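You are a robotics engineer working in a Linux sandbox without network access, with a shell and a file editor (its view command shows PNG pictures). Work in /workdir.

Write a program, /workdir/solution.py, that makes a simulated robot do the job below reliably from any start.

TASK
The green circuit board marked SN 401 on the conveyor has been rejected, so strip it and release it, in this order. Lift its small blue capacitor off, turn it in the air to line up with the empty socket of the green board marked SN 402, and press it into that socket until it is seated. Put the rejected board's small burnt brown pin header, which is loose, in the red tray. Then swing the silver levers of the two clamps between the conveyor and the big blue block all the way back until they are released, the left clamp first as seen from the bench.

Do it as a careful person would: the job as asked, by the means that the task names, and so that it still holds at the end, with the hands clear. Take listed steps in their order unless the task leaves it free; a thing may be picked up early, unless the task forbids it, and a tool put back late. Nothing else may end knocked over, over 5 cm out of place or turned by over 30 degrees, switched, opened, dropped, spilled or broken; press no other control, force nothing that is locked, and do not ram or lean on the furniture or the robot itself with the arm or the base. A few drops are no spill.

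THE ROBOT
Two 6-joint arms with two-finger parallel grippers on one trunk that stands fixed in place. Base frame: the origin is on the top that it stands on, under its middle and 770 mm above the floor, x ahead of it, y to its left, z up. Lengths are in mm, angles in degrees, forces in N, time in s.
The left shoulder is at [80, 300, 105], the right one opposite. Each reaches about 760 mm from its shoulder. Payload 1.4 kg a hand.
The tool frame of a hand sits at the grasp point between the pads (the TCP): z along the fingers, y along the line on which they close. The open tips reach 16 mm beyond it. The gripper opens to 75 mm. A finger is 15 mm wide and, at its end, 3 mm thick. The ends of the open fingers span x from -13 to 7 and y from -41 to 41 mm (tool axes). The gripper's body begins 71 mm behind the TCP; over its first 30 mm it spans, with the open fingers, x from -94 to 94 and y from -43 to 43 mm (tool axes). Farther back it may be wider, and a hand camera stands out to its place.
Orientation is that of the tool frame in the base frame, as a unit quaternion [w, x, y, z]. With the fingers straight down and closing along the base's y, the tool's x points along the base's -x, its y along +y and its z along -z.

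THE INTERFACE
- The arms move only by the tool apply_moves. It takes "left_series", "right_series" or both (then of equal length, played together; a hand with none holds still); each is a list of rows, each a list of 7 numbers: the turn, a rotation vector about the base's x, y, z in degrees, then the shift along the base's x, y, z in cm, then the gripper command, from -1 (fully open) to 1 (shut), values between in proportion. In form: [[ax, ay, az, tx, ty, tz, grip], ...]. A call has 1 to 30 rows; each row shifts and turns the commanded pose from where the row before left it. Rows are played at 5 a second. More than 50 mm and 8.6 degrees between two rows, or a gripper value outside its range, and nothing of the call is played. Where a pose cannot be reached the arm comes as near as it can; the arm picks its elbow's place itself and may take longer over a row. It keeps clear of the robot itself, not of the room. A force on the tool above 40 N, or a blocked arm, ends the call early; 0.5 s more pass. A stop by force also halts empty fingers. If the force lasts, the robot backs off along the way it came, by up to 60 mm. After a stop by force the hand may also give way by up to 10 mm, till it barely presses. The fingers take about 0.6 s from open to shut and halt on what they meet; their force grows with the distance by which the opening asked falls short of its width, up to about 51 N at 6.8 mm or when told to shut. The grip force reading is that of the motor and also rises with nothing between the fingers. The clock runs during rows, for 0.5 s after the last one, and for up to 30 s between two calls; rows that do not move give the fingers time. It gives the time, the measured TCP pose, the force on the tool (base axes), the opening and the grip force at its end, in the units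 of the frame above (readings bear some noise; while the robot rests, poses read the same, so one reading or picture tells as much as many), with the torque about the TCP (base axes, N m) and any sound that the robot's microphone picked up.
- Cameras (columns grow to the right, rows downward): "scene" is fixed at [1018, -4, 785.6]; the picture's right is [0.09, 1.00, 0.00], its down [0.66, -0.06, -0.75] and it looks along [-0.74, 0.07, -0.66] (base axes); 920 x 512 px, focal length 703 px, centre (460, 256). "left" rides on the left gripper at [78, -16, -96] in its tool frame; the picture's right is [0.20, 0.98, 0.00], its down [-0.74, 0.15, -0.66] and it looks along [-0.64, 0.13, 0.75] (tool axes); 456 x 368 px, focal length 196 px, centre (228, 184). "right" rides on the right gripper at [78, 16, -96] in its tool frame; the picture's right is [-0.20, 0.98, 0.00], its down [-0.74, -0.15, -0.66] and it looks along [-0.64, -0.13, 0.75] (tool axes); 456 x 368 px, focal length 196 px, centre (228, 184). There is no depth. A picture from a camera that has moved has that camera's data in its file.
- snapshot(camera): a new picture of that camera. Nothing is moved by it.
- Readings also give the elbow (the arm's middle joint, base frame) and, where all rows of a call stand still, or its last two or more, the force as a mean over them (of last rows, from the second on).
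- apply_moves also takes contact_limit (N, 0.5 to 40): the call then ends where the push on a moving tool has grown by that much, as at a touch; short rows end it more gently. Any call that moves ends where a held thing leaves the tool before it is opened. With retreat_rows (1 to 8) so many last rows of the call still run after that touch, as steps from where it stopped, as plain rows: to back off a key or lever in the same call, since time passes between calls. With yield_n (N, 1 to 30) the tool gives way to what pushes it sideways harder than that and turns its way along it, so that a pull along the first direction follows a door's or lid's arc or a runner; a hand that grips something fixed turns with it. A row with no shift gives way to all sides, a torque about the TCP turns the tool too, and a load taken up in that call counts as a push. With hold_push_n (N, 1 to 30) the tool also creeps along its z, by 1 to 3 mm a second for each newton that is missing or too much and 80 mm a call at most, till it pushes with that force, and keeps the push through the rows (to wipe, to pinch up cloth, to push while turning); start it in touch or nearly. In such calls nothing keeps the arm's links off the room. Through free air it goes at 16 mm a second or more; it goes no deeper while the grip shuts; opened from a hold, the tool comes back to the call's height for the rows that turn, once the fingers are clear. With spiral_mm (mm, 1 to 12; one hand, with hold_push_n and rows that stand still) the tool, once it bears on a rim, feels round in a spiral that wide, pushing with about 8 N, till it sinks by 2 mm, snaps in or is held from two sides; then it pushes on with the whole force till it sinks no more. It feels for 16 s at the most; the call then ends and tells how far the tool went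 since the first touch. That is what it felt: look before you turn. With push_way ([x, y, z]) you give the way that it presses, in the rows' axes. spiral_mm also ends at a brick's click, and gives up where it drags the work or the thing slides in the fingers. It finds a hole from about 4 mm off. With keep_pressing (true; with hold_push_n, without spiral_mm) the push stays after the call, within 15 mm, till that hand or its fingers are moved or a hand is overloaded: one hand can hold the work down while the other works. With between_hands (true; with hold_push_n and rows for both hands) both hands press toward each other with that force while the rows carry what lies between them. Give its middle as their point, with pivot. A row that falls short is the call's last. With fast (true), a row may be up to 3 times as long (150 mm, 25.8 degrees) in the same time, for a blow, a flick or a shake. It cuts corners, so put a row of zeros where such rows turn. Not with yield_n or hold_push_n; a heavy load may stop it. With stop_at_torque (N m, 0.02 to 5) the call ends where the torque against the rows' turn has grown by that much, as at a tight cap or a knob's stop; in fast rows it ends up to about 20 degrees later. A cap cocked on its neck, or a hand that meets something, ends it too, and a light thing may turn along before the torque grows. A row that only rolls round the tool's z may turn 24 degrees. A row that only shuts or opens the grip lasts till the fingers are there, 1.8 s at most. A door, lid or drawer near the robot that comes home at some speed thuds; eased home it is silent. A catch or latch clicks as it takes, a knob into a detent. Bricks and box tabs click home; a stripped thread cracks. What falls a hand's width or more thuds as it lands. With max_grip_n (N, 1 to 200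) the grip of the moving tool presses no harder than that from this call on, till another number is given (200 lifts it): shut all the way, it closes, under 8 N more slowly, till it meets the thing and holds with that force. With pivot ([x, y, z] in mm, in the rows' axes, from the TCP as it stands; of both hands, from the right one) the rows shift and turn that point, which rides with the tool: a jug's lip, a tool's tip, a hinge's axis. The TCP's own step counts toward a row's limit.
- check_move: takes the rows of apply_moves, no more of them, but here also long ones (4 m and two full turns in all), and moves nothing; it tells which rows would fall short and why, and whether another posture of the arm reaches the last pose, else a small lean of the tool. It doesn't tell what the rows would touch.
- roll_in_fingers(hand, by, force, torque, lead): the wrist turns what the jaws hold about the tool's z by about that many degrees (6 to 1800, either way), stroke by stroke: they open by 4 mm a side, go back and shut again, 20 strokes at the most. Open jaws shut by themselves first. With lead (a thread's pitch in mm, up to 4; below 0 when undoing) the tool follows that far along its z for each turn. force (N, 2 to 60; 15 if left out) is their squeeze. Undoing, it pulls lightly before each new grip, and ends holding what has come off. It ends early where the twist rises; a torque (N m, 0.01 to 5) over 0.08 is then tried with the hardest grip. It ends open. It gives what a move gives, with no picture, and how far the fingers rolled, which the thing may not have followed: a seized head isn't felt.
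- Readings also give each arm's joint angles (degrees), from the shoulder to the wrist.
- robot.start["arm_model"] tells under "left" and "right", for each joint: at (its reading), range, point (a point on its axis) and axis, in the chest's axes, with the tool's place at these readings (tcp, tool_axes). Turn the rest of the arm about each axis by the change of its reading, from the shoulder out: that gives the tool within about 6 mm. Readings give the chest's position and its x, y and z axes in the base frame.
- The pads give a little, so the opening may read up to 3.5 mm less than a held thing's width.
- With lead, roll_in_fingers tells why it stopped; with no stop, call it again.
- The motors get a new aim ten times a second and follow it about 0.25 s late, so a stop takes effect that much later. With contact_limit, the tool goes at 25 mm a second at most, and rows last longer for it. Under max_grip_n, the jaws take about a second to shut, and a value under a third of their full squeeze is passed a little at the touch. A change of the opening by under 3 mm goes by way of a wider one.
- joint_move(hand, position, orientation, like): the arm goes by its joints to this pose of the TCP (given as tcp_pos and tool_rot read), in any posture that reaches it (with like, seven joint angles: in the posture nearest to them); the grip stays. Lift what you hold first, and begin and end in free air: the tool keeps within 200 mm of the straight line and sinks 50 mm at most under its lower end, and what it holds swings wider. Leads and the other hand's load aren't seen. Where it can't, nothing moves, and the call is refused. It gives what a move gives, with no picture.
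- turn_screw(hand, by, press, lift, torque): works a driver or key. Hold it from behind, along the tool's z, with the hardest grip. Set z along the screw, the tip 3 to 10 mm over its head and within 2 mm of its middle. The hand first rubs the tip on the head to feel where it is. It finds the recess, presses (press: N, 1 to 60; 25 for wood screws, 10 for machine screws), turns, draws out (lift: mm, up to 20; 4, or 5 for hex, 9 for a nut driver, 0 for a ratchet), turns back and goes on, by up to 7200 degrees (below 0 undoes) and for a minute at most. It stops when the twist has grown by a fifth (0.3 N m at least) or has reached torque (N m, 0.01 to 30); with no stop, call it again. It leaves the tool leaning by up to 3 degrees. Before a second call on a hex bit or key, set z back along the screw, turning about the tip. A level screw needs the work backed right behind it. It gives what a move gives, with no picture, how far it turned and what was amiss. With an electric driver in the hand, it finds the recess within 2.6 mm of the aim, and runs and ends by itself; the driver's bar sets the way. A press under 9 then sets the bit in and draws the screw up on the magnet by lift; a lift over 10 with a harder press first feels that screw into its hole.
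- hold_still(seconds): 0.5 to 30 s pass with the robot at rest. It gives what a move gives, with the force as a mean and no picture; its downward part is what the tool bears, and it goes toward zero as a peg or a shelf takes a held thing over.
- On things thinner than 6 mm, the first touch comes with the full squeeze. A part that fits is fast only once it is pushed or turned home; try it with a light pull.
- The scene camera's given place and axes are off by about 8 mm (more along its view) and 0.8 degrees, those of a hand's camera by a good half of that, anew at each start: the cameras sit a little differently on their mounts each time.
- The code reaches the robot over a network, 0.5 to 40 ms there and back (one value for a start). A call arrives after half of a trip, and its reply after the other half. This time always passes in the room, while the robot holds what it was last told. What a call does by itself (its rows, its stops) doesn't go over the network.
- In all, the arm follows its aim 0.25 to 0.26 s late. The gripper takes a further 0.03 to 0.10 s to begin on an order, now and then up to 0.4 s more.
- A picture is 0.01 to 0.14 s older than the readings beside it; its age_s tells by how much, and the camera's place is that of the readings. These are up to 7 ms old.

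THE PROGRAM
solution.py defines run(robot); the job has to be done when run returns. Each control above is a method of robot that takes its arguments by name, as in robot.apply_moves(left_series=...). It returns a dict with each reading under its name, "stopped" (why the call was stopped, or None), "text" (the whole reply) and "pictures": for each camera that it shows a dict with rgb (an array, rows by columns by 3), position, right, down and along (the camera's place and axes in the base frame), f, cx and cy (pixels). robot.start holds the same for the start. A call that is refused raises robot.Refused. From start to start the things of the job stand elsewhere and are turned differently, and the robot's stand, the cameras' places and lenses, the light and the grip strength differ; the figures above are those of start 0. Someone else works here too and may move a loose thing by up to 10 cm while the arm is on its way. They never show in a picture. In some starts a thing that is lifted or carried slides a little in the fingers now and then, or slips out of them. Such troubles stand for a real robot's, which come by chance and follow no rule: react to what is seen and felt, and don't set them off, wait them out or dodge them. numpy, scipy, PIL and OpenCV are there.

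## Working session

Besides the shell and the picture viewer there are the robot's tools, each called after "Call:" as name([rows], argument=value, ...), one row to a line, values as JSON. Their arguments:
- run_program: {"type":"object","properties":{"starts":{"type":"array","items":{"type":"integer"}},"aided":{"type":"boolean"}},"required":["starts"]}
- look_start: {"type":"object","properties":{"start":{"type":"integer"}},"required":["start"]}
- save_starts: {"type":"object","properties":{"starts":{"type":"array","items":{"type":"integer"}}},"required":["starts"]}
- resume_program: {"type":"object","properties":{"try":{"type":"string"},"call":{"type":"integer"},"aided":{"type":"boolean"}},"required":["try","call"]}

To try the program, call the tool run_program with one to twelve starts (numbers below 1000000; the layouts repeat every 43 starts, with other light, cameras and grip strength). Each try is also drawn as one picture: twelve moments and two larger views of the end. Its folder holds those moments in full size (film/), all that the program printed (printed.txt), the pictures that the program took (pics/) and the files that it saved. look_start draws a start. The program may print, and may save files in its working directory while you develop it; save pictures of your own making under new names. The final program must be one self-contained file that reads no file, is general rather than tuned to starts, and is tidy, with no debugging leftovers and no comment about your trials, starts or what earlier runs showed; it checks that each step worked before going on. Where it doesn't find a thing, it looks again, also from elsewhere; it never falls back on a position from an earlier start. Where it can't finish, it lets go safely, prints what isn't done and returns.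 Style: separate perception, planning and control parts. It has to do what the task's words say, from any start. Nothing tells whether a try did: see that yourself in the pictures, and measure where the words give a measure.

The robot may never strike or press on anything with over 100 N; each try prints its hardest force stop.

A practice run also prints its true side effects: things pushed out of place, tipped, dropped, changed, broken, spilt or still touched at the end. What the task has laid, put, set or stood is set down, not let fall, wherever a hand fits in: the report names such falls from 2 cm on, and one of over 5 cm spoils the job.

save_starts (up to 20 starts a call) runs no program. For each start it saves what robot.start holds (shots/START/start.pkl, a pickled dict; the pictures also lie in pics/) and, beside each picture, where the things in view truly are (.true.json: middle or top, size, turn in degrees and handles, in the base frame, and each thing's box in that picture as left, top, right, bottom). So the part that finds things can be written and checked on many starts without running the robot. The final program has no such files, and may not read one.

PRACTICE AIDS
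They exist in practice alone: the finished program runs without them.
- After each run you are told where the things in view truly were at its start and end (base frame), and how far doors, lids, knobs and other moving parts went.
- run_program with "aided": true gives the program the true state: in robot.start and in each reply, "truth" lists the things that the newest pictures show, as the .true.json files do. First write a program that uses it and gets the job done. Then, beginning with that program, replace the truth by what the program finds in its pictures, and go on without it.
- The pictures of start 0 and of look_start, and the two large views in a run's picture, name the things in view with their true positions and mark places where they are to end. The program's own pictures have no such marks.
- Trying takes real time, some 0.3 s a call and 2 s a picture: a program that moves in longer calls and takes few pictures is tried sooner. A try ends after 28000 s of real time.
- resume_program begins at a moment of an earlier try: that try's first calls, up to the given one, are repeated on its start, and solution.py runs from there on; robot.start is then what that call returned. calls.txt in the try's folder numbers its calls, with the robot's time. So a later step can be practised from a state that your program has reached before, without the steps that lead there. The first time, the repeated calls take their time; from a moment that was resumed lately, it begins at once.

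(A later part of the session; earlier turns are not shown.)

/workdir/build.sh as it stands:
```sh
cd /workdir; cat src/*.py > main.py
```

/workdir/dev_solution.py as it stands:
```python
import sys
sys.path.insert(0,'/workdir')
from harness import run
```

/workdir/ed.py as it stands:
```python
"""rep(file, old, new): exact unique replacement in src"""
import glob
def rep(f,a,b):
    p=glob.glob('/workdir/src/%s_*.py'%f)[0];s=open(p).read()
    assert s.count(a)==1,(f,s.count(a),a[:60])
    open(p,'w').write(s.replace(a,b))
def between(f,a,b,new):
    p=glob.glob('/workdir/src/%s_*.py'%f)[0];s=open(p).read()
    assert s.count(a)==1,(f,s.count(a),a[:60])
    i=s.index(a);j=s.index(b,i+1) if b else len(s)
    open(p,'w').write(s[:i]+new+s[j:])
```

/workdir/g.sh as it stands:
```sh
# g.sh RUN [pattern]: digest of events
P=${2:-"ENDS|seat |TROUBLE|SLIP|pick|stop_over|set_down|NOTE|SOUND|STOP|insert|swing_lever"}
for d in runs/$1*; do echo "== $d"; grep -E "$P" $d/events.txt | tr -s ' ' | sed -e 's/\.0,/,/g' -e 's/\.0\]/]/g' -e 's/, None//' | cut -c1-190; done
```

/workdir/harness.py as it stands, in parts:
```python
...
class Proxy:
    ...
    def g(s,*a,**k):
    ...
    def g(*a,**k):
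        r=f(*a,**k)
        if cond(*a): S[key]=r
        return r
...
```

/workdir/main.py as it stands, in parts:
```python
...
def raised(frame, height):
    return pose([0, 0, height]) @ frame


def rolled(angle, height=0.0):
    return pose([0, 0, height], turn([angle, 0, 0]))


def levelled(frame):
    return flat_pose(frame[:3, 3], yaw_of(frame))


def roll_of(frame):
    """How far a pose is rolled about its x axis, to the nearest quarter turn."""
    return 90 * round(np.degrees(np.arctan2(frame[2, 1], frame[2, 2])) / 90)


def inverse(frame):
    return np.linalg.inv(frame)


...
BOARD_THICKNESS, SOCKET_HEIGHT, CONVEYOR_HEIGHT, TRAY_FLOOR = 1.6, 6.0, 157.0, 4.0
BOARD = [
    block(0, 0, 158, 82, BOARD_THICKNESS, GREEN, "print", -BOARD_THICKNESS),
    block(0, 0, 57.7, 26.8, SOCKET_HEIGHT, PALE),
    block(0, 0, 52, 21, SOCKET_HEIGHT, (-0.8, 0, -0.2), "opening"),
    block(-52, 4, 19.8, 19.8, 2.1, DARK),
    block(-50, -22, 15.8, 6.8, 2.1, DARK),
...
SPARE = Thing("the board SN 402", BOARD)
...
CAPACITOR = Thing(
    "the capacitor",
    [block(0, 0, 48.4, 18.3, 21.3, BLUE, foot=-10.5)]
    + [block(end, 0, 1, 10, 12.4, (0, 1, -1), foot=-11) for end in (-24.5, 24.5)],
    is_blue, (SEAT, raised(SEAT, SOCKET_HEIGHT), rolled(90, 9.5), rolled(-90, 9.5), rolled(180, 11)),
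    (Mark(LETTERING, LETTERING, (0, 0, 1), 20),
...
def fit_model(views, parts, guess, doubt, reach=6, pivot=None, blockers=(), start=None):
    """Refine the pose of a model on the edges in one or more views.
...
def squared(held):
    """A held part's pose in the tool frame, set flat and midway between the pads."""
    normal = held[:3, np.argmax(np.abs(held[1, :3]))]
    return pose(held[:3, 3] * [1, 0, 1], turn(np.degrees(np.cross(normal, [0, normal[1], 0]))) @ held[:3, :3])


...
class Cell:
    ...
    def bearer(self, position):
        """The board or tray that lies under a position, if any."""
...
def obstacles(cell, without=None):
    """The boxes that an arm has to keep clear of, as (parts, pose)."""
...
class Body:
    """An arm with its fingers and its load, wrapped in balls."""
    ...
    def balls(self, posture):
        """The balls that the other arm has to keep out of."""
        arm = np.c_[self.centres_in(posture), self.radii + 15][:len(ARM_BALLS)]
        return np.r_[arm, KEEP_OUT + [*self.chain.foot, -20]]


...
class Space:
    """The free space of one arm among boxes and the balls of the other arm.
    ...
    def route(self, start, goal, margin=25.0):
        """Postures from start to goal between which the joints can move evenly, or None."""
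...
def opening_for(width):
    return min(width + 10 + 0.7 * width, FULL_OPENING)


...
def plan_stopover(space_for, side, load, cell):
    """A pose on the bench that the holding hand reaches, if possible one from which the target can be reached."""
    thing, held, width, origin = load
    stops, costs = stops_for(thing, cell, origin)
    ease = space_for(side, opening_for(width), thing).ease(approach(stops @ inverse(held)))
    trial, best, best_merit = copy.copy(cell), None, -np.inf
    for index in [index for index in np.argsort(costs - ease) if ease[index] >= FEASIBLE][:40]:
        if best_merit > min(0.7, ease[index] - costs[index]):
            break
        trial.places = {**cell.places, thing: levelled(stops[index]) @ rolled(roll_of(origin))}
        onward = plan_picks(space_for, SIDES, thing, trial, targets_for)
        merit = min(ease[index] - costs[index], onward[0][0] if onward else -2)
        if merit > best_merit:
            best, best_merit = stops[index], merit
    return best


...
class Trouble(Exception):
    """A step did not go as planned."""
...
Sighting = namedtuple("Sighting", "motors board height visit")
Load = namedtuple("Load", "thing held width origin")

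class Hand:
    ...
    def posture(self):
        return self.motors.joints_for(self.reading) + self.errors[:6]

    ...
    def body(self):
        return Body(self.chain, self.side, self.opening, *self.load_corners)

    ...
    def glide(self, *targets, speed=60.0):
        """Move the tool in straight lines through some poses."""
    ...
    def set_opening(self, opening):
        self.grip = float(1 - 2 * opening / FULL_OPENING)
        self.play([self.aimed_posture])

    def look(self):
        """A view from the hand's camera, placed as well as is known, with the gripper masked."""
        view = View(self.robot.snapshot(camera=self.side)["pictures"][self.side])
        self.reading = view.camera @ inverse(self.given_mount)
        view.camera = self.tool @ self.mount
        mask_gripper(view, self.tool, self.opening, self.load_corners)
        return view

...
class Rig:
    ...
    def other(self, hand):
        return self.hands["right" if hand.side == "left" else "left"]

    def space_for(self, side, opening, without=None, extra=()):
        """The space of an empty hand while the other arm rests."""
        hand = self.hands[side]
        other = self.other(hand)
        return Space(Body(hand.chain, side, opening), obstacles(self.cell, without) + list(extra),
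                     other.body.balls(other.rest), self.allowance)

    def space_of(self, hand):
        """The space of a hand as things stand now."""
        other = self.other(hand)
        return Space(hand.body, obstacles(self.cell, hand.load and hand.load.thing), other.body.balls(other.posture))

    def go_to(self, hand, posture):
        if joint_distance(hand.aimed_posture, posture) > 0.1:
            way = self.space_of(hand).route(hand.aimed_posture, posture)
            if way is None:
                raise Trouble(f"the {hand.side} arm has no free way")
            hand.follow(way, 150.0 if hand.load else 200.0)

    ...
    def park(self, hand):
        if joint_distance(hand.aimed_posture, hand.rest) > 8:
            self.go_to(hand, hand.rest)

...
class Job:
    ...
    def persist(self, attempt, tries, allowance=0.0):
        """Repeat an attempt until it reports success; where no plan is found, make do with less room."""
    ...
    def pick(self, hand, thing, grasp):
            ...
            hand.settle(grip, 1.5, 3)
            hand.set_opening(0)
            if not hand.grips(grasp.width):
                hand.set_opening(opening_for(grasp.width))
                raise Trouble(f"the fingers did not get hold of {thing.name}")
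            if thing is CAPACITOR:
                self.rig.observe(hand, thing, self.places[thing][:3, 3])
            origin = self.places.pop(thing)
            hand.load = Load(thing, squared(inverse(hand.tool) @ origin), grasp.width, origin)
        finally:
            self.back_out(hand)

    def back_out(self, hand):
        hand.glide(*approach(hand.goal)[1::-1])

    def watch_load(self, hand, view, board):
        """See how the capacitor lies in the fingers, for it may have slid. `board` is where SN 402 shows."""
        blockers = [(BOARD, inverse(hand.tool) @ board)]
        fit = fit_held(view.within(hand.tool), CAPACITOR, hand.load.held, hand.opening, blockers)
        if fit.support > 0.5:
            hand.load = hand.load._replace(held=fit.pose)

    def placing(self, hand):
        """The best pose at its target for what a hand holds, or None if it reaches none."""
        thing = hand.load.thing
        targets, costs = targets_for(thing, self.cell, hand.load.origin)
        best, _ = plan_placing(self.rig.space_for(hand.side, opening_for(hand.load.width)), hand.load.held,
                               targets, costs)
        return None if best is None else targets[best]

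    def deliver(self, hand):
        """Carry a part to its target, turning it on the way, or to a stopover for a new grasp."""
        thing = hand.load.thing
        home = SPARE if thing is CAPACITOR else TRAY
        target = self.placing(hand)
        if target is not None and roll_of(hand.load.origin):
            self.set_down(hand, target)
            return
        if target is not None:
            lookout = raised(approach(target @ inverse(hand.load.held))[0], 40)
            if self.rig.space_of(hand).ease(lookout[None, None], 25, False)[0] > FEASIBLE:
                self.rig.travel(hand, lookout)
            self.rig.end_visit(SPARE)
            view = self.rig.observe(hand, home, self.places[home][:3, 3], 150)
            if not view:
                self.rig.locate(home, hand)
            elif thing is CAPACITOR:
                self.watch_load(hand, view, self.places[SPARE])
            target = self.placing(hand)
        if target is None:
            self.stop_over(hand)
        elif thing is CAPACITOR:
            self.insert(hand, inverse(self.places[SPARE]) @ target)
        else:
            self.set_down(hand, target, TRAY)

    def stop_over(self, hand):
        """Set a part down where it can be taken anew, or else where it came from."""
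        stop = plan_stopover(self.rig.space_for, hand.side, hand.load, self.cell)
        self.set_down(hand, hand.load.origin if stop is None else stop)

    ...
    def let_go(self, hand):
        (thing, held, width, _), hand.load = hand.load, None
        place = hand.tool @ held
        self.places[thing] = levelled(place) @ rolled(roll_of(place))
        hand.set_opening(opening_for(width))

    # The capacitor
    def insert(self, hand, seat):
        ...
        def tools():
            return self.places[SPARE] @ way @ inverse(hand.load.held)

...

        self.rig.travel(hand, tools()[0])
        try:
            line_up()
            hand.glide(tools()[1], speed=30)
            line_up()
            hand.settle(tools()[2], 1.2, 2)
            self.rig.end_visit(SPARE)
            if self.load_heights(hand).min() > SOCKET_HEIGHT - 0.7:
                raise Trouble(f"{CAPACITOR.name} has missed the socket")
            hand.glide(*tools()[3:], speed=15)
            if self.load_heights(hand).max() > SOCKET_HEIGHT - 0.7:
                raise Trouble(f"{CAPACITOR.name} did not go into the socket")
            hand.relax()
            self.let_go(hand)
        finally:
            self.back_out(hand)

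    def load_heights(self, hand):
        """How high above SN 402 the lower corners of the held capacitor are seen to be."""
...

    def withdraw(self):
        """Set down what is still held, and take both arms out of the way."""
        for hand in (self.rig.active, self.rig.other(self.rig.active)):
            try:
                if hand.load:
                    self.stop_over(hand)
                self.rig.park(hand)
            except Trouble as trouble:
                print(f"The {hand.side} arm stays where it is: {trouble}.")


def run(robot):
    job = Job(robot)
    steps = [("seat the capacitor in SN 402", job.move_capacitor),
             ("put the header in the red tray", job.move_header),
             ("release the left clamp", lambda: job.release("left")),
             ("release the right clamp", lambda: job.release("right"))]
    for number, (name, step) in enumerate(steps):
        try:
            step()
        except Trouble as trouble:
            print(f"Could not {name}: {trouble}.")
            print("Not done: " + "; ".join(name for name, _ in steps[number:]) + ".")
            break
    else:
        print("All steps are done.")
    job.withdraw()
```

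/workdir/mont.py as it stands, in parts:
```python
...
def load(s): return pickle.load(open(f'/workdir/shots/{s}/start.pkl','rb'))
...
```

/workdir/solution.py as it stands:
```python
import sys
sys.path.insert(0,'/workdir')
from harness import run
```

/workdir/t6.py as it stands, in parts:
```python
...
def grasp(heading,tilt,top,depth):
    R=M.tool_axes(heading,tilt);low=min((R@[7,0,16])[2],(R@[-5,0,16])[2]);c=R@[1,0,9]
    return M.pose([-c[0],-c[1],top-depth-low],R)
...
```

```bash
cd /workdir && export OMP_NUM_THREADS=1; cat > e8.py <<'EOF'
from ed import *
rep('r','''            if self.load_heights(hand).min() > SOCKET_HEIGHT - 0.7:
                raise Trouble(f"{CAPACITOR.name} has missed the socket")
            hand.glide(*tools()[3:], speed=15)
            if self.load_heights(hand).max() > SOCKET_HEIGHT - 0.7:
                raise Trouble(f"{CAPACITOR.name} did not go into the socket")
''','''            if self.load_heights(hand).min() > SOCKET_HEIGHT - 0.7:
                hand.load = hand.load._replace(misses=hand.load.misses + 1)
                raise Trouble(f"{CAPACITOR.name} has missed the socket")
            hand.glide(*tools()[3:], speed=15)
''')
rep('p','Load = namedtuple("Load", "thing held width origin")','Load = namedtuple("Load", "thing held width origin misses", defaults=[0])')
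rep('r','''        target = self.placing(hand)
        if target is not None and roll_of''','''        target = self.placing(hand) if hand.load.misses < 2 else None
        if target is not None and roll_of''')
rep('r','''        (thing, held, width, _), hand.load = hand.load, None
        place = hand.tool @ held
        self.places[thing] = levelled(place) @ rolled(roll_of(place))
        hand.set_opening(opening_for(width))
''','''        load, hand.load = hand.load, None
        place = hand.tool @ load.held
        self.places[load.thing] = levelled(place) @ rolled(roll_of(place))
        hand.set_opening(opening_for(load.width))
''')
rep('m','    thing, held, width, origin = load\n','    thing, held, width, origin, _ = load\n')
rep('r','''            hand.load = Load(thing, squared(inverse(hand.tool) @ origin), grasp.width, origin)
        finally:
            self.back_out(hand)
''','''            hand.load = Load(thing, squared(inverse(hand.tool) @ origin), grasp.width, origin)
            if thing is CAPACITOR and self.cell.bearer(origin[:3, 3]) is SPARE:
                self.check_loose(hand)
        finally:
            self.back_out(hand)

    def check_loose(self, hand):
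        """Lift the capacitor a little off SN 402, and put it back if the board comes along."""
        grip, board = hand.goal, self.places[SPARE]
        hand.glide(raised(grip, 12), speed=30)
        view = hand.look()
        stays, follows = (fit_model([view], BOARD, raised(board, height), [2] * 6, 5).count for height in (0, 12))
        if follows > stays:
            hand.glide(grip, speed=20)
            self.let_go(hand)
            raise Trouble(f"{CAPACITOR.name} is fast in its socket")
''')
between('r','    def withdraw(self):','\n\ndef run(','''    def withdraw(self):
        """Set down what is still held, and take both arms out of the way."""
        for hand in (self.rig.active, self.rig.other(self.rig.active)):

            def attempt():
                if hand.load:
                    self.stop_over(hand)
                self.rig.park(hand)
                return True

            try:
                self.persist(attempt, 4)
            except Trouble:
                print(f"The {hand.side} arm could not be withdrawn.")
''')
EOF
python e8.py; sh build.sh; python -c "import main"; cp main.py solution.py; cp main.py good_2.py
```

```text
(no output)
```

Call:
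run_program(starts=[24,32,35,27])

```text
start 24: the program ran to its end; ended at 252 s after 152 calls; force stops 0; side effects: none; picture: runs/030_start24/film.png
truly, at the start (base frame, mm): blue capacitor middle [524.0, 74.0, 174.0], turned -48.0 degrees; burnt pin header middle [495.0, 74.0, 162.0], turned -90.0 degrees; reject tray middle [267.0, -216.0, 16.0], turned 2.0 degrees; left swing clamp middle [594.0, 137.0, 199.0], turned to 58.0 degrees (shut 0.0, open 58.0); right swing clamp middle [594.0, 9.0, 198.0], turned to 58.0 degrees (shut 0.0, open 58.0); board carrier middle [524.0, -426.0, 156.0], turned -90.0 degrees; left clamp piston middle [568.0, 142.0, 169.0], slid to 1.6 (shut 0.0, open 4.0); lamp switch middle [280.0, -495.0, 65.0], turned to 0.0 degrees (shut 0.0, open 90.0); circuit board middle [524.0, 74.0, 159.0], turned -90.0 degrees; board carrier middle [524.0, 74.0, 156.0], turned -90.0 degrees; main switch middle [205.0, -495.0, 65.0], turned to 90.0 degrees (shut 0.0, open 90.0); circuit board middle [285.0, 16.0, 4.0], turned -53.0 degrees; right clamp piston middle [568.0, 15.0, 169.0], slid to 1.6 (shut 0.0, open 4.0); board carrier middle [524.0, 609.0, 156.0], turned -90.0 degrees
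truly, at the end (base frame, mm): blue capacitor middle [285.0, 8.0, 13.0], turned -53.0 degrees; burnt pin header middle [261.0, -223.0, 10.0], turned -177.0 degrees; reject tray middle [261.0, -217.0, 16.0], turned 2.0 degrees; left swing clamp middle [614.0, 151.0, 199.0], turned to -0.0 degrees (shut 0.0, open 58.0); right swing clamp middle [614.0, 23.0, 198.0], turned to 0.0 degrees (shut 0.0, open 58.0); stop button middle [195.0, -630.0, 60.0], slid to -0.0 (shut 0.0, open 3.0); main switch middle [205.0, -495.0, 65.0], turned to 90.0 degrees (shut 0.0, open 90.0); tester lid middle [150.0, 710.0, 94.0], turned to -0.0 degrees (shut 0.0, open 100.0); lamp switch middle [280.0, -495.0, 65.0], turned to 0.0 degrees (shut 0.0, open 90.0); forward button middle [195.0, -690.0, 60.0], slid to -0.0 (shut 0.0, open 3.0); test button middle [-2.0, 615.0, 65.0], slid to -0.0 (shut 0.0, open 3.0); emergency stop switch middle [215.0, -790.0, 79.0], slid to 0.0 (shut 0.0, open 8.0); tester power switch middle [-5.0, 800.0, 70.0], turned to 0.0 degrees (shut 0.0, open 90.0); board carrier middle [524.0, 609.0, 156.0], turned -90.0 degrees; board carrier middle [524.0, -426.0, 156.0], turned -90.0 degrees; board tester cord middle [157.0, 936.0, 10.0]
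truly, parts that move: left swing clamp turns from 0 (shut) to 58 (open) degrees: 58 at the start, 0 to 58 on the way, -0 at the end; right swing clamp turns from 0 (shut) to 58 (open) degrees: 58 at the start, -0 to 58 on the way, 0 at the end; left clamp piston slides from 0 (shut) to 4 (open) mm: 1.6 at the start, -0 to 1.6 on the way, -0 at the end; lamp switch turns from 0 (shut) to 90 (open) degrees: 0 at the start, 0 to 0 on the way, 0 at the end; main switch turns from 0 (shut) to 90 (open) degrees: 90 at the start, 90 to 90 on the way, 90 at the end; right clamp piston slides from 0 (shut) to 4 (open) mm: 1.6 at the start, -0 to 1.6 on the way, -0 at the end; tester lid turns from 0 (shut) to 100 (open) degrees: -0 at the start, -0 to -0 on the way, -0 at the end; test button slides from 0 (shut) to 3 (open) mm: -0 at the start, -0 to -0 on the way, -0 at the end
All steps are done.

start 32: the program ran to its end; ended at 234 s after 142 calls; force stops 1, the hardest at 40 N; side effects: none; picture: runs/030_start32/film.png
truly, at the start (base frame, mm): blue capacitor middle [574.0, 24.0, 174.0], turned -48.0 degrees; burnt pin header middle [545.0, 24.0, 162.0], turned -90.0 degrees; reject tray middle [316.0, -220.0, 16.0], turned -58.0 degrees; left swing clamp middle [644.0, 87.0, 199.0], turned to 58.0 degrees (shut 0.0, open 58.0); right swing clamp middle [644.0, -41.0, 198.0], turned to 58.0 degrees (shut 0.0, open 58.0); circuit board middle [315.0, 209.0, 4.0], turned 18.0 degrees; board carrier middle [574.0, -476.0, 156.0], turned -90.0 degrees; small pin header middle [675.0, -408.0, 165.0], turned -115.0 degrees; left clamp piston middle [618.0, 92.0, 169.0], slid to 1.6 (shut 0.0, open 4.0); small pin header middle [678.0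, -432.0, 165.0], turned -68.0 degrees; board carrier middle [574.0, 559.0, 156.0], turned -90.0 degrees; board carrier middle [574.0, 24.0, 156.0], turned -90.0 degrees; circuit board middle [574.0, 24.0, 159.0], turned -90.0 degrees; small pin header middle [681.0, -456.0, 165.0], turned -71.0 degrees; small pin header middle [704.0, -412.0, 165.0], turned -77.0 degrees; small pin header middle [675.0, -480.0, 165.0], turned -74.0 degrees
truly, at the end (base frame, mm): blue capacitor middle [320.0, 207.0, 13.0], turned 18.0 degrees; board SN 402 socket top [320.0, 207.0, 2.0], turned 18.0 degrees; burnt pin header middle [314.0, -223.0, 10.0], turned -147.0 degrees; reject tray middle [314.0, -222.0, 16.0], turned -58.0 degrees; left swing clamp middle [664.0, 101.0, 199.0], turned to 0.6 degrees (shut 0.0, open 58.0); right swing clamp middle [664.0, -27.0, 198.0], turned to 0.2 degrees (shut 0.0, open 58.0); main switch middle [255.0, -545.0, 65.0], turned to 90.0 degrees (shut 0.0, open 90.0); reverse button middle [245.0, -620.0, 60.0], slid to -0.0 (shut 0.0, open 3.0); stop button middle [245.0, -680.0, 60.0], slid to -0.0 (shut 0.0, open 3.0); lamp switch middle [330.0, -545.0, 65.0], turned to 0.0 degrees (shut 0.0, open 90.0); forward button middle [245.0, -740.0, 60.0], slid to -0.0 (shut 0.0, open 3.0); measure button middle [7.0, -690.0, 41.0], slid to -0.0 (shut 0.0, open 3.0); emergency stop switch middle [265.0, -840.0, 79.0], slid to 0.0 (shut 0.0, open 8.0); board carrier middle [574.0, -476.0, 156.0], turned -90.0 degrees
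truly, parts that move: left swing clamp turns from 0 (shut) to 58 (open) degrees: 58 at the start, 0.6 to 58 on the way, 0.6 at the end; right swing clamp turns from 0 (shut) to 58 (open) degrees: 58 at the start, -0 to 58 on the way, 0.2 at the end; left clamp piston slides from 0 (shut) to 4 (open) mm: 1.6 at the start, -0 to 1.6 on the way, -0 at the end; forward button slides from 0 (shut) to 3 (open) mm: -0 at the start, -0 to -0 on the way, -0 at the end; measure button slides from 0 (shut) to 3 (open) mm: -0 at the start, -0 to -0 on the way, -0 at the end; emergency stop switch slides from 0 (shut) to 8 (open) mm: 0 at the start, 0 to 0 on the way, 0 at the end; main switch turns from 0 (shut) to 90 (open) degrees: 90 at the start, 90 to 90 on the way, 90 at the end; reverse button slides from 0 (shut) to 3 (open) mm: -0 at the start, -0 to -0 on the way, -0 at the end
Trying again: the left arm was stopped: stopped in row 1 (left hand): the force on the tool passed its limit at 40 N (the readings are from after the stop); the commanded pose is now the measured one.
All steps are done.

start 35: the program ran to its end; ended at 133 s after 68 calls; force stops 0; side effects: none; picture: runs/030_start35/film.png
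truly, at the start (base frame, mm): blue capacitor middle [574.0, -76.0, 174.0], turned -48.0 degrees; board SN 402 socket top [243.0, 222.0, 2.0], turned -127.0 degrees; burnt pin header middle [545.0, -76.0, 162.0], turned -90.0 degrees; reject tray middle [241.0, -246.0, 16.0], turned -31.0 degrees; left swing clamp middle [644.0, -13.0, 199.0], turned to 58.0 degrees (shut 0.0, open 58.0); right swing clamp middle [644.0, -141.0, 198.0], turned to 58.0 degrees (shut 0.0, open 58.0); circuit board middle [243.0, 222.0, 4.0], turned -127.0 degrees; board carrier middle [574.0, 459.0, 156.0], turned -90.0 degrees; right clamp piston middle [618.0, -135.0, 169.0], slid to 1.6 (shut 0.0, open 4.0); board carrier middle [574.0, -76.0, 156.0], turned -90.0 degrees; circuit board middle [574.0, -76.0, 159.0], turned -90.0 degrees; board carrier middle [574.0, -576.0, 156.0], turned -90.0 degrees; tester lid middle [200.0, 560.0, 94.0], turned to -0.0 degrees (shut 0.0, open 100.0); small pin header middle [675.0, -508.0, 165.0], turned -115.0 degrees; left clamp piston middle [618.0, -8.0, 169.0], slid to 1.6 (shut 0.0, open 4.0); small pin header middle [678.0, -532.0, 165.0], turned -68.0 degrees
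truly, at the end (base frame, mm): blue capacitor middle [202.0, 97.0, 11.0], turned 55.0 degrees; board SN 402 socket top [243.0, 222.0, 2.0], turned -127.0 degrees; burnt pin header middle [545.0, -76.0, 162.0], turned -90.0 degrees; reject tray middle [241.0, -246.0, 16.0], turned -31.0 degrees; left swing clamp middle [644.0, -13.0, 199.0], turned to 58.0 degrees (shut 0.0, open 58.0); right swing clamp middle [644.0, -141.0, 198.0], turned to 58.0 degrees (shut 0.0, open 58.0); tester lid middle [200.0, 560.0, 94.0], turned to -0.0 degrees (shut 0.0, open 100.0); main switch middle [255.0, -645.0, 65.0], turned to 90.0 degrees (shut 0.0, open 90.0); tester power switch middle [45.0, 650.0, 70.0], turned to 0.0 degrees (shut 0.0, open 90.0); test button middle [48.0, 465.0, 65.0], slid to -0.0 (shut 0.0, open 3.0); lamp switch middle [330.0, -645.0, 65.0], turned to 0.0 degrees (shut 0.0, open 90.0); reverse button middle [245.0, -720.0, 60.0], slid to -0.0 (shut 0.0, open 3.0); stop button middle [245.0, -780.0, 60.0], slid to -0.0 (shut 0.0, open 3.0); board tester cord middle [207.0, 786.0, 10.0]; board tester plug middle [338.0, 830.0, 95.0], turned -90.0 degrees; forward button middle [245.0, -840.0, 60.0], slid to -0.0 (shut 0.0, open 3.0)
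truly, parts that move: left swing clamp turns from 0 (shut) to 58 (open) degrees: 58 at the start, 58 to 58 on the way, 58 at the end; right swing clamp turns from 0 (shut) to 58 (open) degrees: 58 at the start, 58 to 58 on the way, 58 at the end; right clamp piston slides from 0 (shut) to 4 (open) mm: 1.6 at the start, 1.6 to 1.6 on the way, 1.6 at the end; tester lid turns from 0 (shut) to 100 (open) degrees: -0 at the start, -0 to -0 on the way, -0 at the end; left clamp piston slides from 0 (shut) to 4 (open) mm: 1.6 at the start, 1.6 to 1.6 on the way, 1.6 at the end; tester power switch turns from 0 (shut) to 90 (open) degrees: 0 at the start, 0 to 0 on the way, 0 at the end; test button slides from 0 (shut) to 3 (open) mm: -0 at the start, -0 to -0 on the way, -0 at the end; left socket contact slides from 0 (shut) to 2 (open) mm: -0 at the start, -0 to -0 on the way, -0 at the end
Trying again: the capacitor is not where it was.
Trying again: the left camera does not make out its fingers.
Trying again: the left camera does not make out its fingers.
Trying again: the left camera does not make out its fingers.
Trying again: the left camera does not make out its fingers.
Trying again: the left camera does not make out its fingers.
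Trying again: the left camera does not make out its fingers.
Trying again: the left camera does not make out its fingers.
Trying again: the left camera does not make out its fingers.
Trying again: the left camera does not make out its fingers.
Trying again: the left camera does not make out its fingers.
Trying again: the left camera does not make out its fingers.
Trying again: the left camera does not make out its fingers.
Could not seat the capacitor in SN 402: it did not work in several tries.
Not done: seat the capacitor in SN 402; put the header in the red tray; release the left clamp; release the right clamp.

start 27: the program ran to its end; ended at 333 s after 183 calls; force stops 0; side effects: none; picture: runs/030_start27/film.png
truly, at the start (base frame, mm): blue capacitor middle [524.0, 74.0, 174.0], turned -48.0 degrees; board SN 402 socket top [102.0, 130.0, 2.0], turned -90.0 degrees; burnt pin header middle [495.0, 74.0, 162.0], turned -90.0 degrees; reject tray middle [199.0, -114.0, 16.0], turned -135.0 degrees; left swing clamp middle [594.0, 137.0, 199.0], turned to 58.0 degrees (shut 0.0, open 58.0); right swing clamp middle [594.0, 9.0, 198.0], turned to 58.0 degrees (shut 0.0, open 58.0); board carrier middle [524.0, -426.0, 156.0], turned -90.0 degrees; left clamp piston middle [568.0, 142.0, 169.0], slid to 1.6 (shut 0.0, open 4.0); lamp switch middle [280.0, -495.0, 65.0], turned to 0.0 degrees (shut 0.0, open 90.0); circuit board middle [524.0, 74.0, 159.0], turned -90.0 degrees; board carrier middle [524.0, 74.0, 156.0], turned -90.0 degrees; main switch middle [205.0, -495.0, 65.0], turned to 90.0 degrees (shut 0.0, open 90.0); board carrier middle [524.0, 609.0, 156.0], turned -90.0 degrees; reverse button middle [195.0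, -570.0, 60.0], slid to -0.0 (shut 0.0, open 3.0); circuit board middle [102.0, 130.0, 4.0], turned -90.0 degrees
truly, at the end (base frame, mm): blue capacitor middle [107.0, 136.0, 13.0], turned -90.0 degrees; board SN 402 socket top [107.0, 136.0, 2.0], turned -91.0 degrees; burnt pin header middle [204.0, -118.0, 10.0], turned -135.0 degrees; reject tray middle [199.0, -114.0, 16.0], turned -135.0 degrees; left swing clamp middle [614.0, 151.0, 199.0], turned to 0.0 degrees (shut 0.0, open 58.0); right swing clamp middle [614.0, 23.0, 198.0], turned to 0.4 degrees (shut 0.0, open 58.0); reverse button middle [195.0, -570.0, 60.0], slid to -0.0 (shut 0.0, open 3.0); main switch middle [205.0, -495.0, 65.0], turned to 90.0 degrees (shut 0.0, open 90.0); stop button middle [195.0, -630.0, 60.0], slid to -0.0 (shut 0.0, open 3.0); tester lid middle [150.0, 710.0, 94.0], turned to -0.0 degrees (shut 0.0, open 100.0); lamp switch middle [280.0, -495.0, 65.0], turned to 0.0 degrees (shut 0.0, open 90.0); forward button middle [195.0, -690.0, 60.0], slid to -0.0 (shut 0.0, open 3.0); test button middle [-2.0, 615.0, 65.0], slid to -0.0 (shut 0.0, open 3.0); emergency stop switch middle [215.0, -790.0, 79.0], slid to 0.0 (shut 0.0, open 8.0); tester power switch middle [-5.0, 800.0, 70.0], turned to 0.0 degrees (shut 0.0, open 90.0); board carrier middle [524.0, 609.0, 156.0], turned -90.0 degrees
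truly, parts that move: left swing clamp turns from 0 (shut) to 58 (open) degrees: 58 at the start, -0 to 58 on the way, 0 at the end; right swing clamp turns from 0 (shut) to 58 (open) degrees: 58 at the start, -0 to 58 on the way, 0.4 at the end; left clamp piston slides from 0 (shut) to 4 (open) mm: 1.6 at the start, -0 to 1.6 on the way, -0 at the end; lamp switch turns from 0 (shut) to 90 (open) degrees: 0 at the start, 0 to 0 on the way, 0 at the end; main switch turns from 0 (shut) to 90 (open) degrees: 90 at the start, 90 to 90 on the way, 90 at the end; reverse button slides from 0 (shut) to 3 (open) mm: -0 at the start, -0 to -0 on the way, -0 at the end; tester lid turns from 0 (shut) to 100 (open) degrees: -0 at the start, -0 to -0 on the way, -0 at the end; tester power switch turns from 0 (shut) to 90 (open) degrees: 0 at the start, 0 to 0 on the way, 0 at the end
Trying again: the capacitor has missed the socket.
Trying again: the burnt pin header is not where it was.
All steps are done.
```

```bash
cd /workdir && cp dev_solution.py solution.py && ls runs/030_start35 runs/030_start35/pics | head -60 | tr '\n' ' '; echo; grep -n -i -B3 -A3 "stop" runs/030_start32/calls.txt | head -20; tail -22 runs/030_start35/calls.txt | tr '\n' ';'
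```

```text
runs/030_start35: calls.txt film film.png pics printed.txt solution.py  runs/030_start35/pics: 000_left.json 000_left.png 000_right.json 000_right.png 000_scene.json 000_scene.png 004_scene.json 004_scene.png 008_right.json 008_right.png 011_right.json 011_right.png 013_right.json 013_right.png 016_right.json 016_right.png 018_right.json 018_right.png 022_right.json 022_right.png 024_right.json 024_right.png 027_right.json 027_right.png 030_right.json 030_right.png 033_right.json 033_right.png 036_right.json 036_right.png 039_right.json 039_right.png 047_right.json 047_right.png 051_right.json 051_right.png 055_right.json 055_right.png 057_right.json 057_right.png 061_right.json 061_right.png 065_right.json 065_right.png 068_right.json 068_right.png 071_right.json 071_right.png 073_right.json 073_right.png 077_right.json 
47 98.4 s apply_moves;48 98.4 s snapshot;49 101.5 s apply_moves;50 102.7 s apply_moves;51 102.7 s snapshot;52 105.5 s apply_moves;53 106.6 s apply_moves;54 106.6 s snapshot;55 109.4 s apply_moves;56 109.8 s snapshot;57 112.6 s apply_moves;58 113.1 s snapshot;59 115.8 s apply_moves;60 117.0 s apply_moves;61 117.0 s snapshot;62 119.8 s apply_moves;63 121.1 s apply_moves;64 121.1 s snapshot;65 124.0 s apply_moves;66 124.4 s snapshot;67 127.2 s apply_moves;68 133.1 s apply_moves;
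```

```bash
cd /workdir && ls runs/030_start35/pics | grep png | tr '\n' ' '; echo; cat runs/030_start35/calls.txt | awk '{print $1,$2,substr($4,1,4)}' | tr '\n' ';'; cat viz.py; cat mont.py
```

```text
000_left.png 000_right.png 000_scene.png 004_scene.png 008_right.png 011_right.png 013_right.png 016_right.png 018_right.png 022_right.png 024_right.png 027_right.png 030_right.png 033_right.png 036_right.png 039_right.png 047_right.png 051_right.png 055_right.png 057_right.png 061_right.png 065_right.png 068_right.png 071_right.png 073_right.png 077_right.png 080_right.png 083_right.png 
1 5.2 appl;2 8.5 appl;3 8.5 snap;4 14.5 appl;5 19.4 appl;6 19.4 snap;7 22.7 appl;8 22.7 snap;9 26.5 appl;10 26.5 snap;11 30.6 appl;12 30.6 snap;13 32.8 appl;14 32.8 snap;15 33.8 appl;16 36.0 appl;17 36.0 snap;18 38.0 appl;19 38.0 snap;20 39.1 appl;21 40.8 appl;22 40.8 snap;23 43.0 appl;24 43.0 snap;25 44.9 appl;26 46.3 appl;27 46.3 snap;28 48.6 appl;29 48.6 snap;30 67.5 appl;31 67.5 snap;32 73.3 appl;33 75.8 appl;34 76.8 appl;35 78.9 appl;36 82.9 appl;37 82.9 snap;38 85.7 appl;39 86.9 appl;40 86.9 snap;41 89.6 appl;42 90.8 appl;43 90.8 snap;44 93.7 appl;45 94.2 snap;46 97.2 appl;47 98.4 appl;48 98.4 snap;49 101.5 appl;50 102.7 appl;51 102.7 snap;52 105.5 appl;53 106.6 appl;54 106.6 snap;55 109.4 appl;56 109.8 snap;57 112.6 appl;58 113.1 snap;59 115.8 appl;60 117.0 appl;61 117.0 snap;62 119.8 appl;63 121.1 appl;64 121.1 snap;65 124.0 appl;66 124.4 snap;67 127.2 appl;68 133.1 appl;from mont import *
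import main as M
def draw(view,models,scale=3,crop=None,margin=15):
    im=cv2.resize(np.clip(view.rgb[...,::-1],0,255).astype(np.uint8),None,fx=scale,fy=scale,interpolation=cv2.INTER_CUBIC)
    allp=[]
    for k,(parts,fr) in enumerate(models):
        pr=M.probe_edges(view,parts,fr,2,[m for j,m in enumerate(models) if j!=k])
        if pr is None: continue
        r,w,_=M.edge_terms(pr,fr,fr[:3,3],0.8)
        px=view.project(M.apply(fr,pr.points))[0];allp.append(px)
        for p,rr,ww in zip(px,r,w):
            q=((p+.5)*scale-.5)*16
            cv2.circle(im,(int(q[0]),int(q[1])),20,(255,0,255) if (ww>.5 and abs(rr)<.7) else (0,0,255),-1,cv2.LINE_AA,4)
    if crop is True and allp:
        a=np.concatenate(allp);lo=np.maximum(a.min(0)-margin,0).astype(int);hi=(a.max(0)+margin).astype(int);crop=(lo[0],lo[1],hi[0],hi[1])
    if crop and crop is not True: im=im[crop[1]*scale:crop[3]*scale,crop[0]*scale:crop[2]*scale]
    return im
import sys,cv2,numpy as np,pickle
def mont(ims,cols):
    h=max(i.shape[0] for i in ims);w=max(i.shape[1] for i in ims)
    rows=(len(ims)+cols-1)//cols
    M=np.zeros((rows*h,cols*w,3),np.uint8)
    for k,i in enumerate(ims):
        r,c=divmod(k,cols);M[r*h:r*h+i.shape[0],c*w:c*w+i.shape[1]]=i
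    return M
def load(s): return pickle.load(open(f'/workdir/shots/{s}/start.pkl','rb'))
def proj(p,P):
    d=np.asarray(P,float)-p['position']
    return np.stack([p['cx']+p['f']*(d@p['right'])/(d@p['along']),p['cy']+p['f']*(d@p['down'])/(d@p['along'])],-1)
def lab(i,t):
    i=np.ascontiguousarray(i);cv2.putText(i,str(t),(4,16),0,0.55,(0,255,255),2);return i
```

```bash
cd /workdir && export OMP_NUM_THREADS=1; cat > e8.py <<'EOF'
from ed import *
between('q','    def space_for(self','    def go_to(','''    def space_for(self, side, opening, without=None, extra=()):
        """The space of an empty hand while the other arm rests."""
        hand = self.hands[side]
        other = self.other(hand)
        return Space(Body(hand.chain, side, opening), obstacles(self.cell, without) + list(extra),
                     other.body.balls(other.rest), self.allowance)

    def space_of(self, hand, other_posture=None):
        """The space of a hand as it is now, while the other arm rests or stands in some posture."""
        other = self.other(hand)
        return Space(hand.body, obstacles(self.cell, hand.load and hand.load.thing),
                     other.body.balls(other.rest if other_posture is None else other_posture))

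''')
rep('q','way = self.space_of(hand).route(hand.aimed_posture, posture)','way = self.space_of(hand, self.other(hand).posture).route(hand.aimed_posture, posture)')
EOF
python e8.py; sh build.sh; python -c "import main"; cmp solution.py dev_solution.py
```

```text
(no output)
```

Call:
run_program(starts=[35,32,27], aided=true)

```text
start 35: the program ran to its end; ended at 292 s after 157 calls; force stops 0; side effects: none; picture: runs/031_start35/film.png
truly, at the start (base frame, mm): blue capacitor middle [574.0, -76.0, 174.0], turned -48.0 degrees; board SN 402 socket top [243.0, 222.0, 2.0], turned -127.0 degrees; burnt pin header middle [545.0, -76.0, 162.0], turned -90.0 degrees; reject tray middle [241.0, -246.0, 16.0], turned -31.0 degrees; left swing clamp middle [644.0, -13.0, 199.0], turned to 58.0 degrees (shut 0.0, open 58.0); right swing clamp middle [644.0, -141.0, 198.0], turned to 58.0 degrees (shut 0.0, open 58.0); circuit board middle [243.0, 222.0, 4.0], turned -127.0 degrees; board carrier middle [574.0, 459.0, 156.0], turned -90.0 degrees; right clamp piston middle [618.0, -135.0, 169.0], slid to 1.6 (shut 0.0, open 4.0); board carrier middle [574.0, -76.0, 156.0], turned -90.0 degrees; circuit board middle [574.0, -76.0, 159.0], turned -90.0 degrees; board carrier middle [574.0, -576.0, 156.0], turned -90.0 degrees; tester lid middle [200.0, 560.0, 94.0], turned to -0.0 degrees (shut 0.0, open 100.0); small pin header middle [675.0, -508.0, 165.0], turned -115.0 degrees; left clamp piston middle [618.0, -8.0, 169.0], slid to 1.6 (shut 0.0, open 4.0); small pin header middle [678.0, -532.0, 165.0], turned -68.0 degrees
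truly, at the end (base frame, mm): blue capacitor middle [246.0, 223.0, 13.0], turned -127.0 degrees; board SN 402 socket top [246.0, 222.0, 2.0], turned -127.0 degrees; burnt pin header middle [305.0, -298.0, 10.0], turned -29.0 degrees; reject tray middle [301.0, -304.0, 16.0], turned -30.0 degrees; left swing clamp middle [664.0, 1.0, 199.0], turned to 0.1 degrees (shut 0.0, open 58.0); right swing clamp middle [664.0, -127.0, 198.0], turned to 0.1 degrees (shut 0.0, open 58.0); tester lid middle [200.0, 560.0, 94.0], turned to -0.0 degrees (shut 0.0, open 100.0); main switch middle [255.0, -645.0, 65.0], turned to 90.0 degrees (shut 0.0, open 90.0); tester power switch middle [45.0, 650.0, 70.0], turned to 0.0 degrees (shut 0.0, open 90.0); lamp switch middle [330.0, -645.0, 65.0], turned to 0.0 degrees (shut 0.0, open 90.0); test button middle [48.0, 465.0, 65.0], slid to -0.0 (shut 0.0, open 3.0); reverse button middle [245.0, -720.0, 60.0], slid to -0.0 (shut 0.0, open 3.0); stop button middle [245.0, -780.0, 60.0], slid to -0.0 (shut 0.0, open 3.0); board tester cord middle [207.0, 786.0, 10.0]; board tester plug middle [338.0, 830.0, 95.0], turned -90.0 degrees; forward button middle [245.0, -840.0, 60.0], slid to -0.0 (shut 0.0, open 3.0)
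truly, parts that move: left swing clamp turns from 0 (shut) to 58 (open) degrees: 58 at the start, -0 to 58 on the way, 0.1 at the end; right swing clamp turns from 0 (shut) to 58 (open) degrees: 58 at the start, -0 to 58 on the way, 0.1 at the end; right clamp piston slides from 0 (shut) to 4 (open) mm: 1.6 at the start, -0 to 1.6 on the way, -0 at the end; tester lid turns from 0 (shut) to 100 (open) degrees: -0 at the start, -0 to -0 on the way, -0 at the end; left clamp piston slides from 0 (shut) to 4 (open) mm: 1.6 at the start, -0 to 1.6 on the way, -0 at the end; tester power switch turns from 0 (shut) to 90 (open) degrees: 0 at the start, 0 to 0 on the way, 0 at the end; test button slides from 0 (shut) to 3 (open) mm: -0 at the start, -0 to -0 on the way, -0 at the end; left socket contact slides from 0 (shut) to 2 (open) mm: -0 at the start, -0 to -0 on the way, -0 at the end
Trying again: the capacitor is not where it was.
All steps are done.
sim 292s cpu 59s views 47

start 32: the program ran to its end; ended at 235 s after 139 calls; force stops 1, the hardest at 40 N; side effects: none; picture: runs/031_start32/film.png
truly, at the start (base frame, mm): blue capacitor middle [574.0, 24.0, 174.0], turned -48.0 degrees; burnt pin header middle [545.0, 24.0, 162.0], turned -90.0 degrees; reject tray middle [316.0, -220.0, 16.0], turned -58.0 degrees; left swing clamp middle [644.0, 87.0, 199.0], turned to 58.0 degrees (shut 0.0, open 58.0); right swing clamp middle [644.0, -41.0, 198.0], turned to 58.0 degrees (shut 0.0, open 58.0); circuit board middle [315.0, 209.0, 4.0], turned 18.0 degrees; board carrier middle [574.0, -476.0, 156.0], turned -90.0 degrees; small pin header middle [675.0, -408.0, 165.0], turned -115.0 degrees; left clamp piston middle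 [618.0, 92.0, 169.0], slid to 1.6 (shut 0.0, open 4.0); small pin header middle [678.0, -432.0, 165.0], turned -68.0 degrees; board carrier middle [574.0, 559.0, 156.0], turned -90.0 degrees; board carrier middle [574.0, 24.0, 156.0], turned -90.0 degrees; circuit board middle [574.0, 24.0, 159.0], turned -90.0 degrees; small pin header middle [681.0, -456.0, 165.0], turned -71.0 degrees; small pin header middle [704.0, -412.0, 165.0], turned -77.0 degrees; small pin header middle [675.0, -480.0, 165.0], turned -74.0 degrees
truly, at the end (base frame, mm): blue capacitor middle [321.0, 208.0, 13.0], turned 17.0 degrees; board SN 402 socket top [320.0, 208.0, 2.0], turned 17.0 degrees; burnt pin header middle [312.0, -220.0, 10.0], turned -151.0 degrees; reject tray middle [316.0, -220.0, 16.0], turned -58.0 degrees; left swing clamp middle [664.0, 101.0, 199.0], turned to 0.3 degrees (shut 0.0, open 58.0); right swing clamp middle [664.0, -27.0, 198.0], turned to 0.0 degrees (shut 0.0, open 58.0); main switch middle [255.0, -545.0, 65.0], turned to 90.0 degrees (shut 0.0, open 90.0); reverse button middle [245.0, -620.0, 60.0], slid to -0.0 (shut 0.0, open 3.0); stop button middle [245.0, -680.0, 60.0], slid to -0.0 (shut 0.0, open 3.0); lamp switch middle [330.0, -545.0, 65.0], turned to 0.0 degrees (shut 0.0, open 90.0); forward button middle [245.0, -740.0, 60.0], slid to -0.0 (shut 0.0, open 3.0); measure button middle [7.0, -690.0, 41.0], slid to -0.0 (shut 0.0, open 3.0); emergency stop switch middle [265.0, -840.0, 79.0], slid to 0.0 (shut 0.0, open 8.0); board carrier middle [574.0, -476.0, 156.0], turned -90.0 degrees
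truly, parts that move: left swing clamp turns from 0 (shut) to 58 (open) degrees: 58 at the start, 0.3 to 58 on the way, 0.3 at the end; right swing clamp turns from 0 (shut) to 58 (open) degrees: 58 at the start, -0 to 58 on the way, 0 at the end; left clamp piston slides from 0 (shut) to 4 (open) mm: 1.6 at the start, -0 to 1.6 on the way, -0 at the end; forward button slides from 0 (shut) to 3 (open) mm: -0 at the start, -0 to -0 on the way, -0 at the end; measure button slides from 0 (shut) to 3 (open) mm: -0 at the start, -0 to -0 on the way, -0 at the end; emergency stop switch slides from 0 (shut) to 8 (open) mm: 0 at the start, 0 to 0 on the way, 0 at the end; main switch turns from 0 (shut) to 90 (open) degrees: 90 at the start, 90 to 90 on the way, 90 at the end; reverse button slides from 0 (shut) to 3 (open) mm: -0 at the start, -0 to -0 on the way, -0 at the end
Trying again: the left arm was stopped: stopped in row 1 (left hand): the force on the tool passed its limit at 40 N (the readings are from after the stop); the commanded pose is now the measured one.
All steps are done.
sim 235s cpu 37s views 39

start 27: the program ran to its end; ended at 331 s after 174 calls; force stops 0; side effects: none; picture: runs/031_start27/film.png
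truly, at the start (base frame, mm): blue capacitor middle [524.0, 74.0, 174.0], turned -48.0 degrees; board SN 402 socket top [102.0, 130.0, 2.0], turned -90.0 degrees; burnt pin header middle [495.0, 74.0, 162.0], turned -90.0 degrees; reject tray middle [199.0, -114.0, 16.0], turned -135.0 degrees; left swing clamp middle [594.0, 137.0, 199.0], turned to 58.0 degrees (shut 0.0, open 58.0); right swing clamp middle [594.0, 9.0, 198.0], turned to 58.0 degrees (shut 0.0, open 58.0); board carrier middle [524.0, -426.0, 156.0], turned -90.0 degrees; left clamp piston middle [568.0, 142.0, 169.0], slid to 1.6 (shut 0.0, open 4.0); lamp switch middle [280.0, -495.0, 65.0], turned to 0.0 degrees (shut 0.0, open 90.0); circuit board middle [524.0, 74.0, 159.0], turned -90.0 degrees; board carrier middle [524.0, 74.0, 156.0], turned -90.0 degrees; main switch middle [205.0, -495.0, 65.0], turned to 90.0 degrees (shut 0.0, open 90.0); board carrier middle [524.0, 609.0, 156.0], turned -90.0 degrees; reverse button middle [195.0, -570.0, 60.0], slid to -0.0 (shut 0.0, open 3.0); circuit board middle [102.0, 130.0, 4.0], turned -90.0 degrees
truly, at the end (base frame, mm): blue capacitor middle [106.0, 135.0, 13.0], turned -90.0 degrees; board SN 402 socket top [106.0, 135.0, 2.0], turned -91.0 degrees; burnt pin header middle [202.0, -118.0, 10.0], turned -134.0 degrees; reject tray middle [199.0, -114.0, 16.0], turned -135.0 degrees; left swing clamp middle [614.0, 151.0, 199.0], turned to -0.0 degrees (shut 0.0, open 58.0); right swing clamp middle [614.0, 23.0, 198.0], turned to 0.3 degrees (shut 0.0, open 58.0); reverse button middle [195.0, -570.0, 60.0], slid to -0.0 (shut 0.0, open 3.0); main switch middle [205.0, -495.0, 65.0], turned to 90.0 degrees (shut 0.0, open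 90.0); stop button middle [195.0, -630.0, 60.0], slid to -0.0 (shut 0.0, open 3.0); tester lid middle [150.0, 710.0, 94.0], turned to -0.0 degrees (shut 0.0, open 100.0); lamp switch middle [280.0, -495.0, 65.0], turned to 0.0 degrees (shut 0.0, open 90.0); forward button middle [195.0, -690.0, 60.0], slid to -0.0 (shut 0.0, open 3.0); test button middle [-2.0, 615.0, 65.0], slid to -0.0 (shut 0.0, open 3.0); emergency stop switch middle [215.0, -790.0, 79.0], slid to 0.0 (shut 0.0, open 8.0); tester power switch middle [-5.0, 800.0, 70.0], turned to 0.0 degrees (shut 0.0, open 90.0); board carrier middle [524.0, 609.0, 156.0], turned -90.0 degrees
truly, parts that move: left swing clamp turns from 0 (shut) to 58 (open) degrees: 58 at the start, -0 to 58 on the way, -0 at the end; right swing clamp turns from 0 (shut) to 58 (open) degrees: 58 at the start, -0 to 58 on the way, 0.3 at the end; left clamp piston slides from 0 (shut) to 4 (open) mm: 1.6 at the start, -0 to 1.6 on the way, -0 at the end; lamp switch turns from 0 (shut) to 90 (open) degrees: 0 at the start, 0 to 0 on the way, 0 at the end; main switch turns from 0 (shut) to 90 (open) degrees: 90 at the start, 90 to 90 on the way, 90 at the end; reverse button slides from 0 (shut) to 3 (open) mm: -0 at the start, -0 to -0 on the way, -0 at the end; tester lid turns from 0 (shut) to 100 (open) degrees: -0 at the start, -0 to -0 on the way, -0 at the end; tester power switch turns from 0 (shut) to 90 (open) degrees: 0 at the start, 0 to 0 on the way, 0 at the end
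Trying again: the capacitor is not where it was.
All steps are done.
sim 331s cpu 62s views 49
```

```bash
cd /workdir; sh g.sh 031
```

```text
== runs/031_start27
 30.2 pick l capacitor w18 t40
 45.7 stop_over l
 45.7 set_down l [220. 140. 10.8]/91.1
 91.4 pick r capacitor w18 t20
 96.0 TROUBLE the capacitor is not where it was
124.4 pick r capacitor w18 t20
143.7 insert r [ 0. -0. 11.]/180.0
149.3 ENDS [ 8.8 13.4 4.3 9. ] lag [ 0.3 -0. 0.9] [0.2 0.8 0.2] [([105, 126, 22], -89, 16)] [([102, 130, 2], -90)]
190.0 measure_seat l
199.8 seat [ 0.2 0.4 -0.5] [ 0.5 1.5 -179.2]
209.3 pick l header w18 t34
226.1 set_down l [ 201.1 -118.5 10.6]/45.0 tray
258.7 swing_lever l left left t56 [-17.3 -17.3]
304.2 swing_lever r right right t60 [28.4 28.4]
== runs/031_start32
 29.0 pick l capacitor w18 t50
 49.8 insert l [-0. 0. 11.]/180.0
 56.1 ENDS [ 8.2 3.3 13.2 8.4] lag [-1.6 -0.4 -0. ] [-0.6 0.1 1. ] [([311, 206, 20], 18, 15)] [([315, 209, 2], 18)]
 86.8 measure_seat l
 93.3 seat [-0.3 -0. 0.1] [ 0.4 3.4 -179.2]
103.2 pick l header w18 t46
119.0 set_down l [ 310.7 -223.8 10.6]/30.0 tray
150.1 swing_lever l left left t64 [-21.1 -21.1]
172.3 STOP stopped in row 1 (left hand): the force on the tool passed its limit at 40 N (the readings are from after the stop); the commanded pose is now the measured one
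172.3 TROUBLE the left arm was stopped: stopped in row 1 (left hand): the force on the tool passed its limit at 40 N (the readings are from after the stop); the commanded pose is now the mea
209.9 swing_lever r right right t70 [22.2 22.2]
== runs/031_start35
 32.1 pick r capacitor w48 t50
 35.2 TROUBLE the capacitor is not where it was
 37.3 pick r capacitor w48 t50
 67.1 stop_over r
 67.1 set_down r [185. 105. 10.8]/-126.3
103.2 pick l capacitor w18 t20
129.2 insert l [ 0. -0. 11.]/180.0
135.5 ENDS [ 8.5 13.3 4.5 9.3] lag [-0.3 0.5 0.2] [-0.1 -0.1 0. ] [([241, 217, 22], -126, 15)] [([243, 222, 2], -127)]
165.5 measure_seat l
171.6 seat [-0.1 -0.5 0. ] [ 0.1 -1.8 179.8]
181.2 pick r header w18 t38
198.8 set_down r [ 305.2 -299.5 10.6]/151.0 tray
229.7 swing_lever r left right t68 [25.4 25.4]
265.5 swing_lever r right right t60 [14.4 14.4]
```

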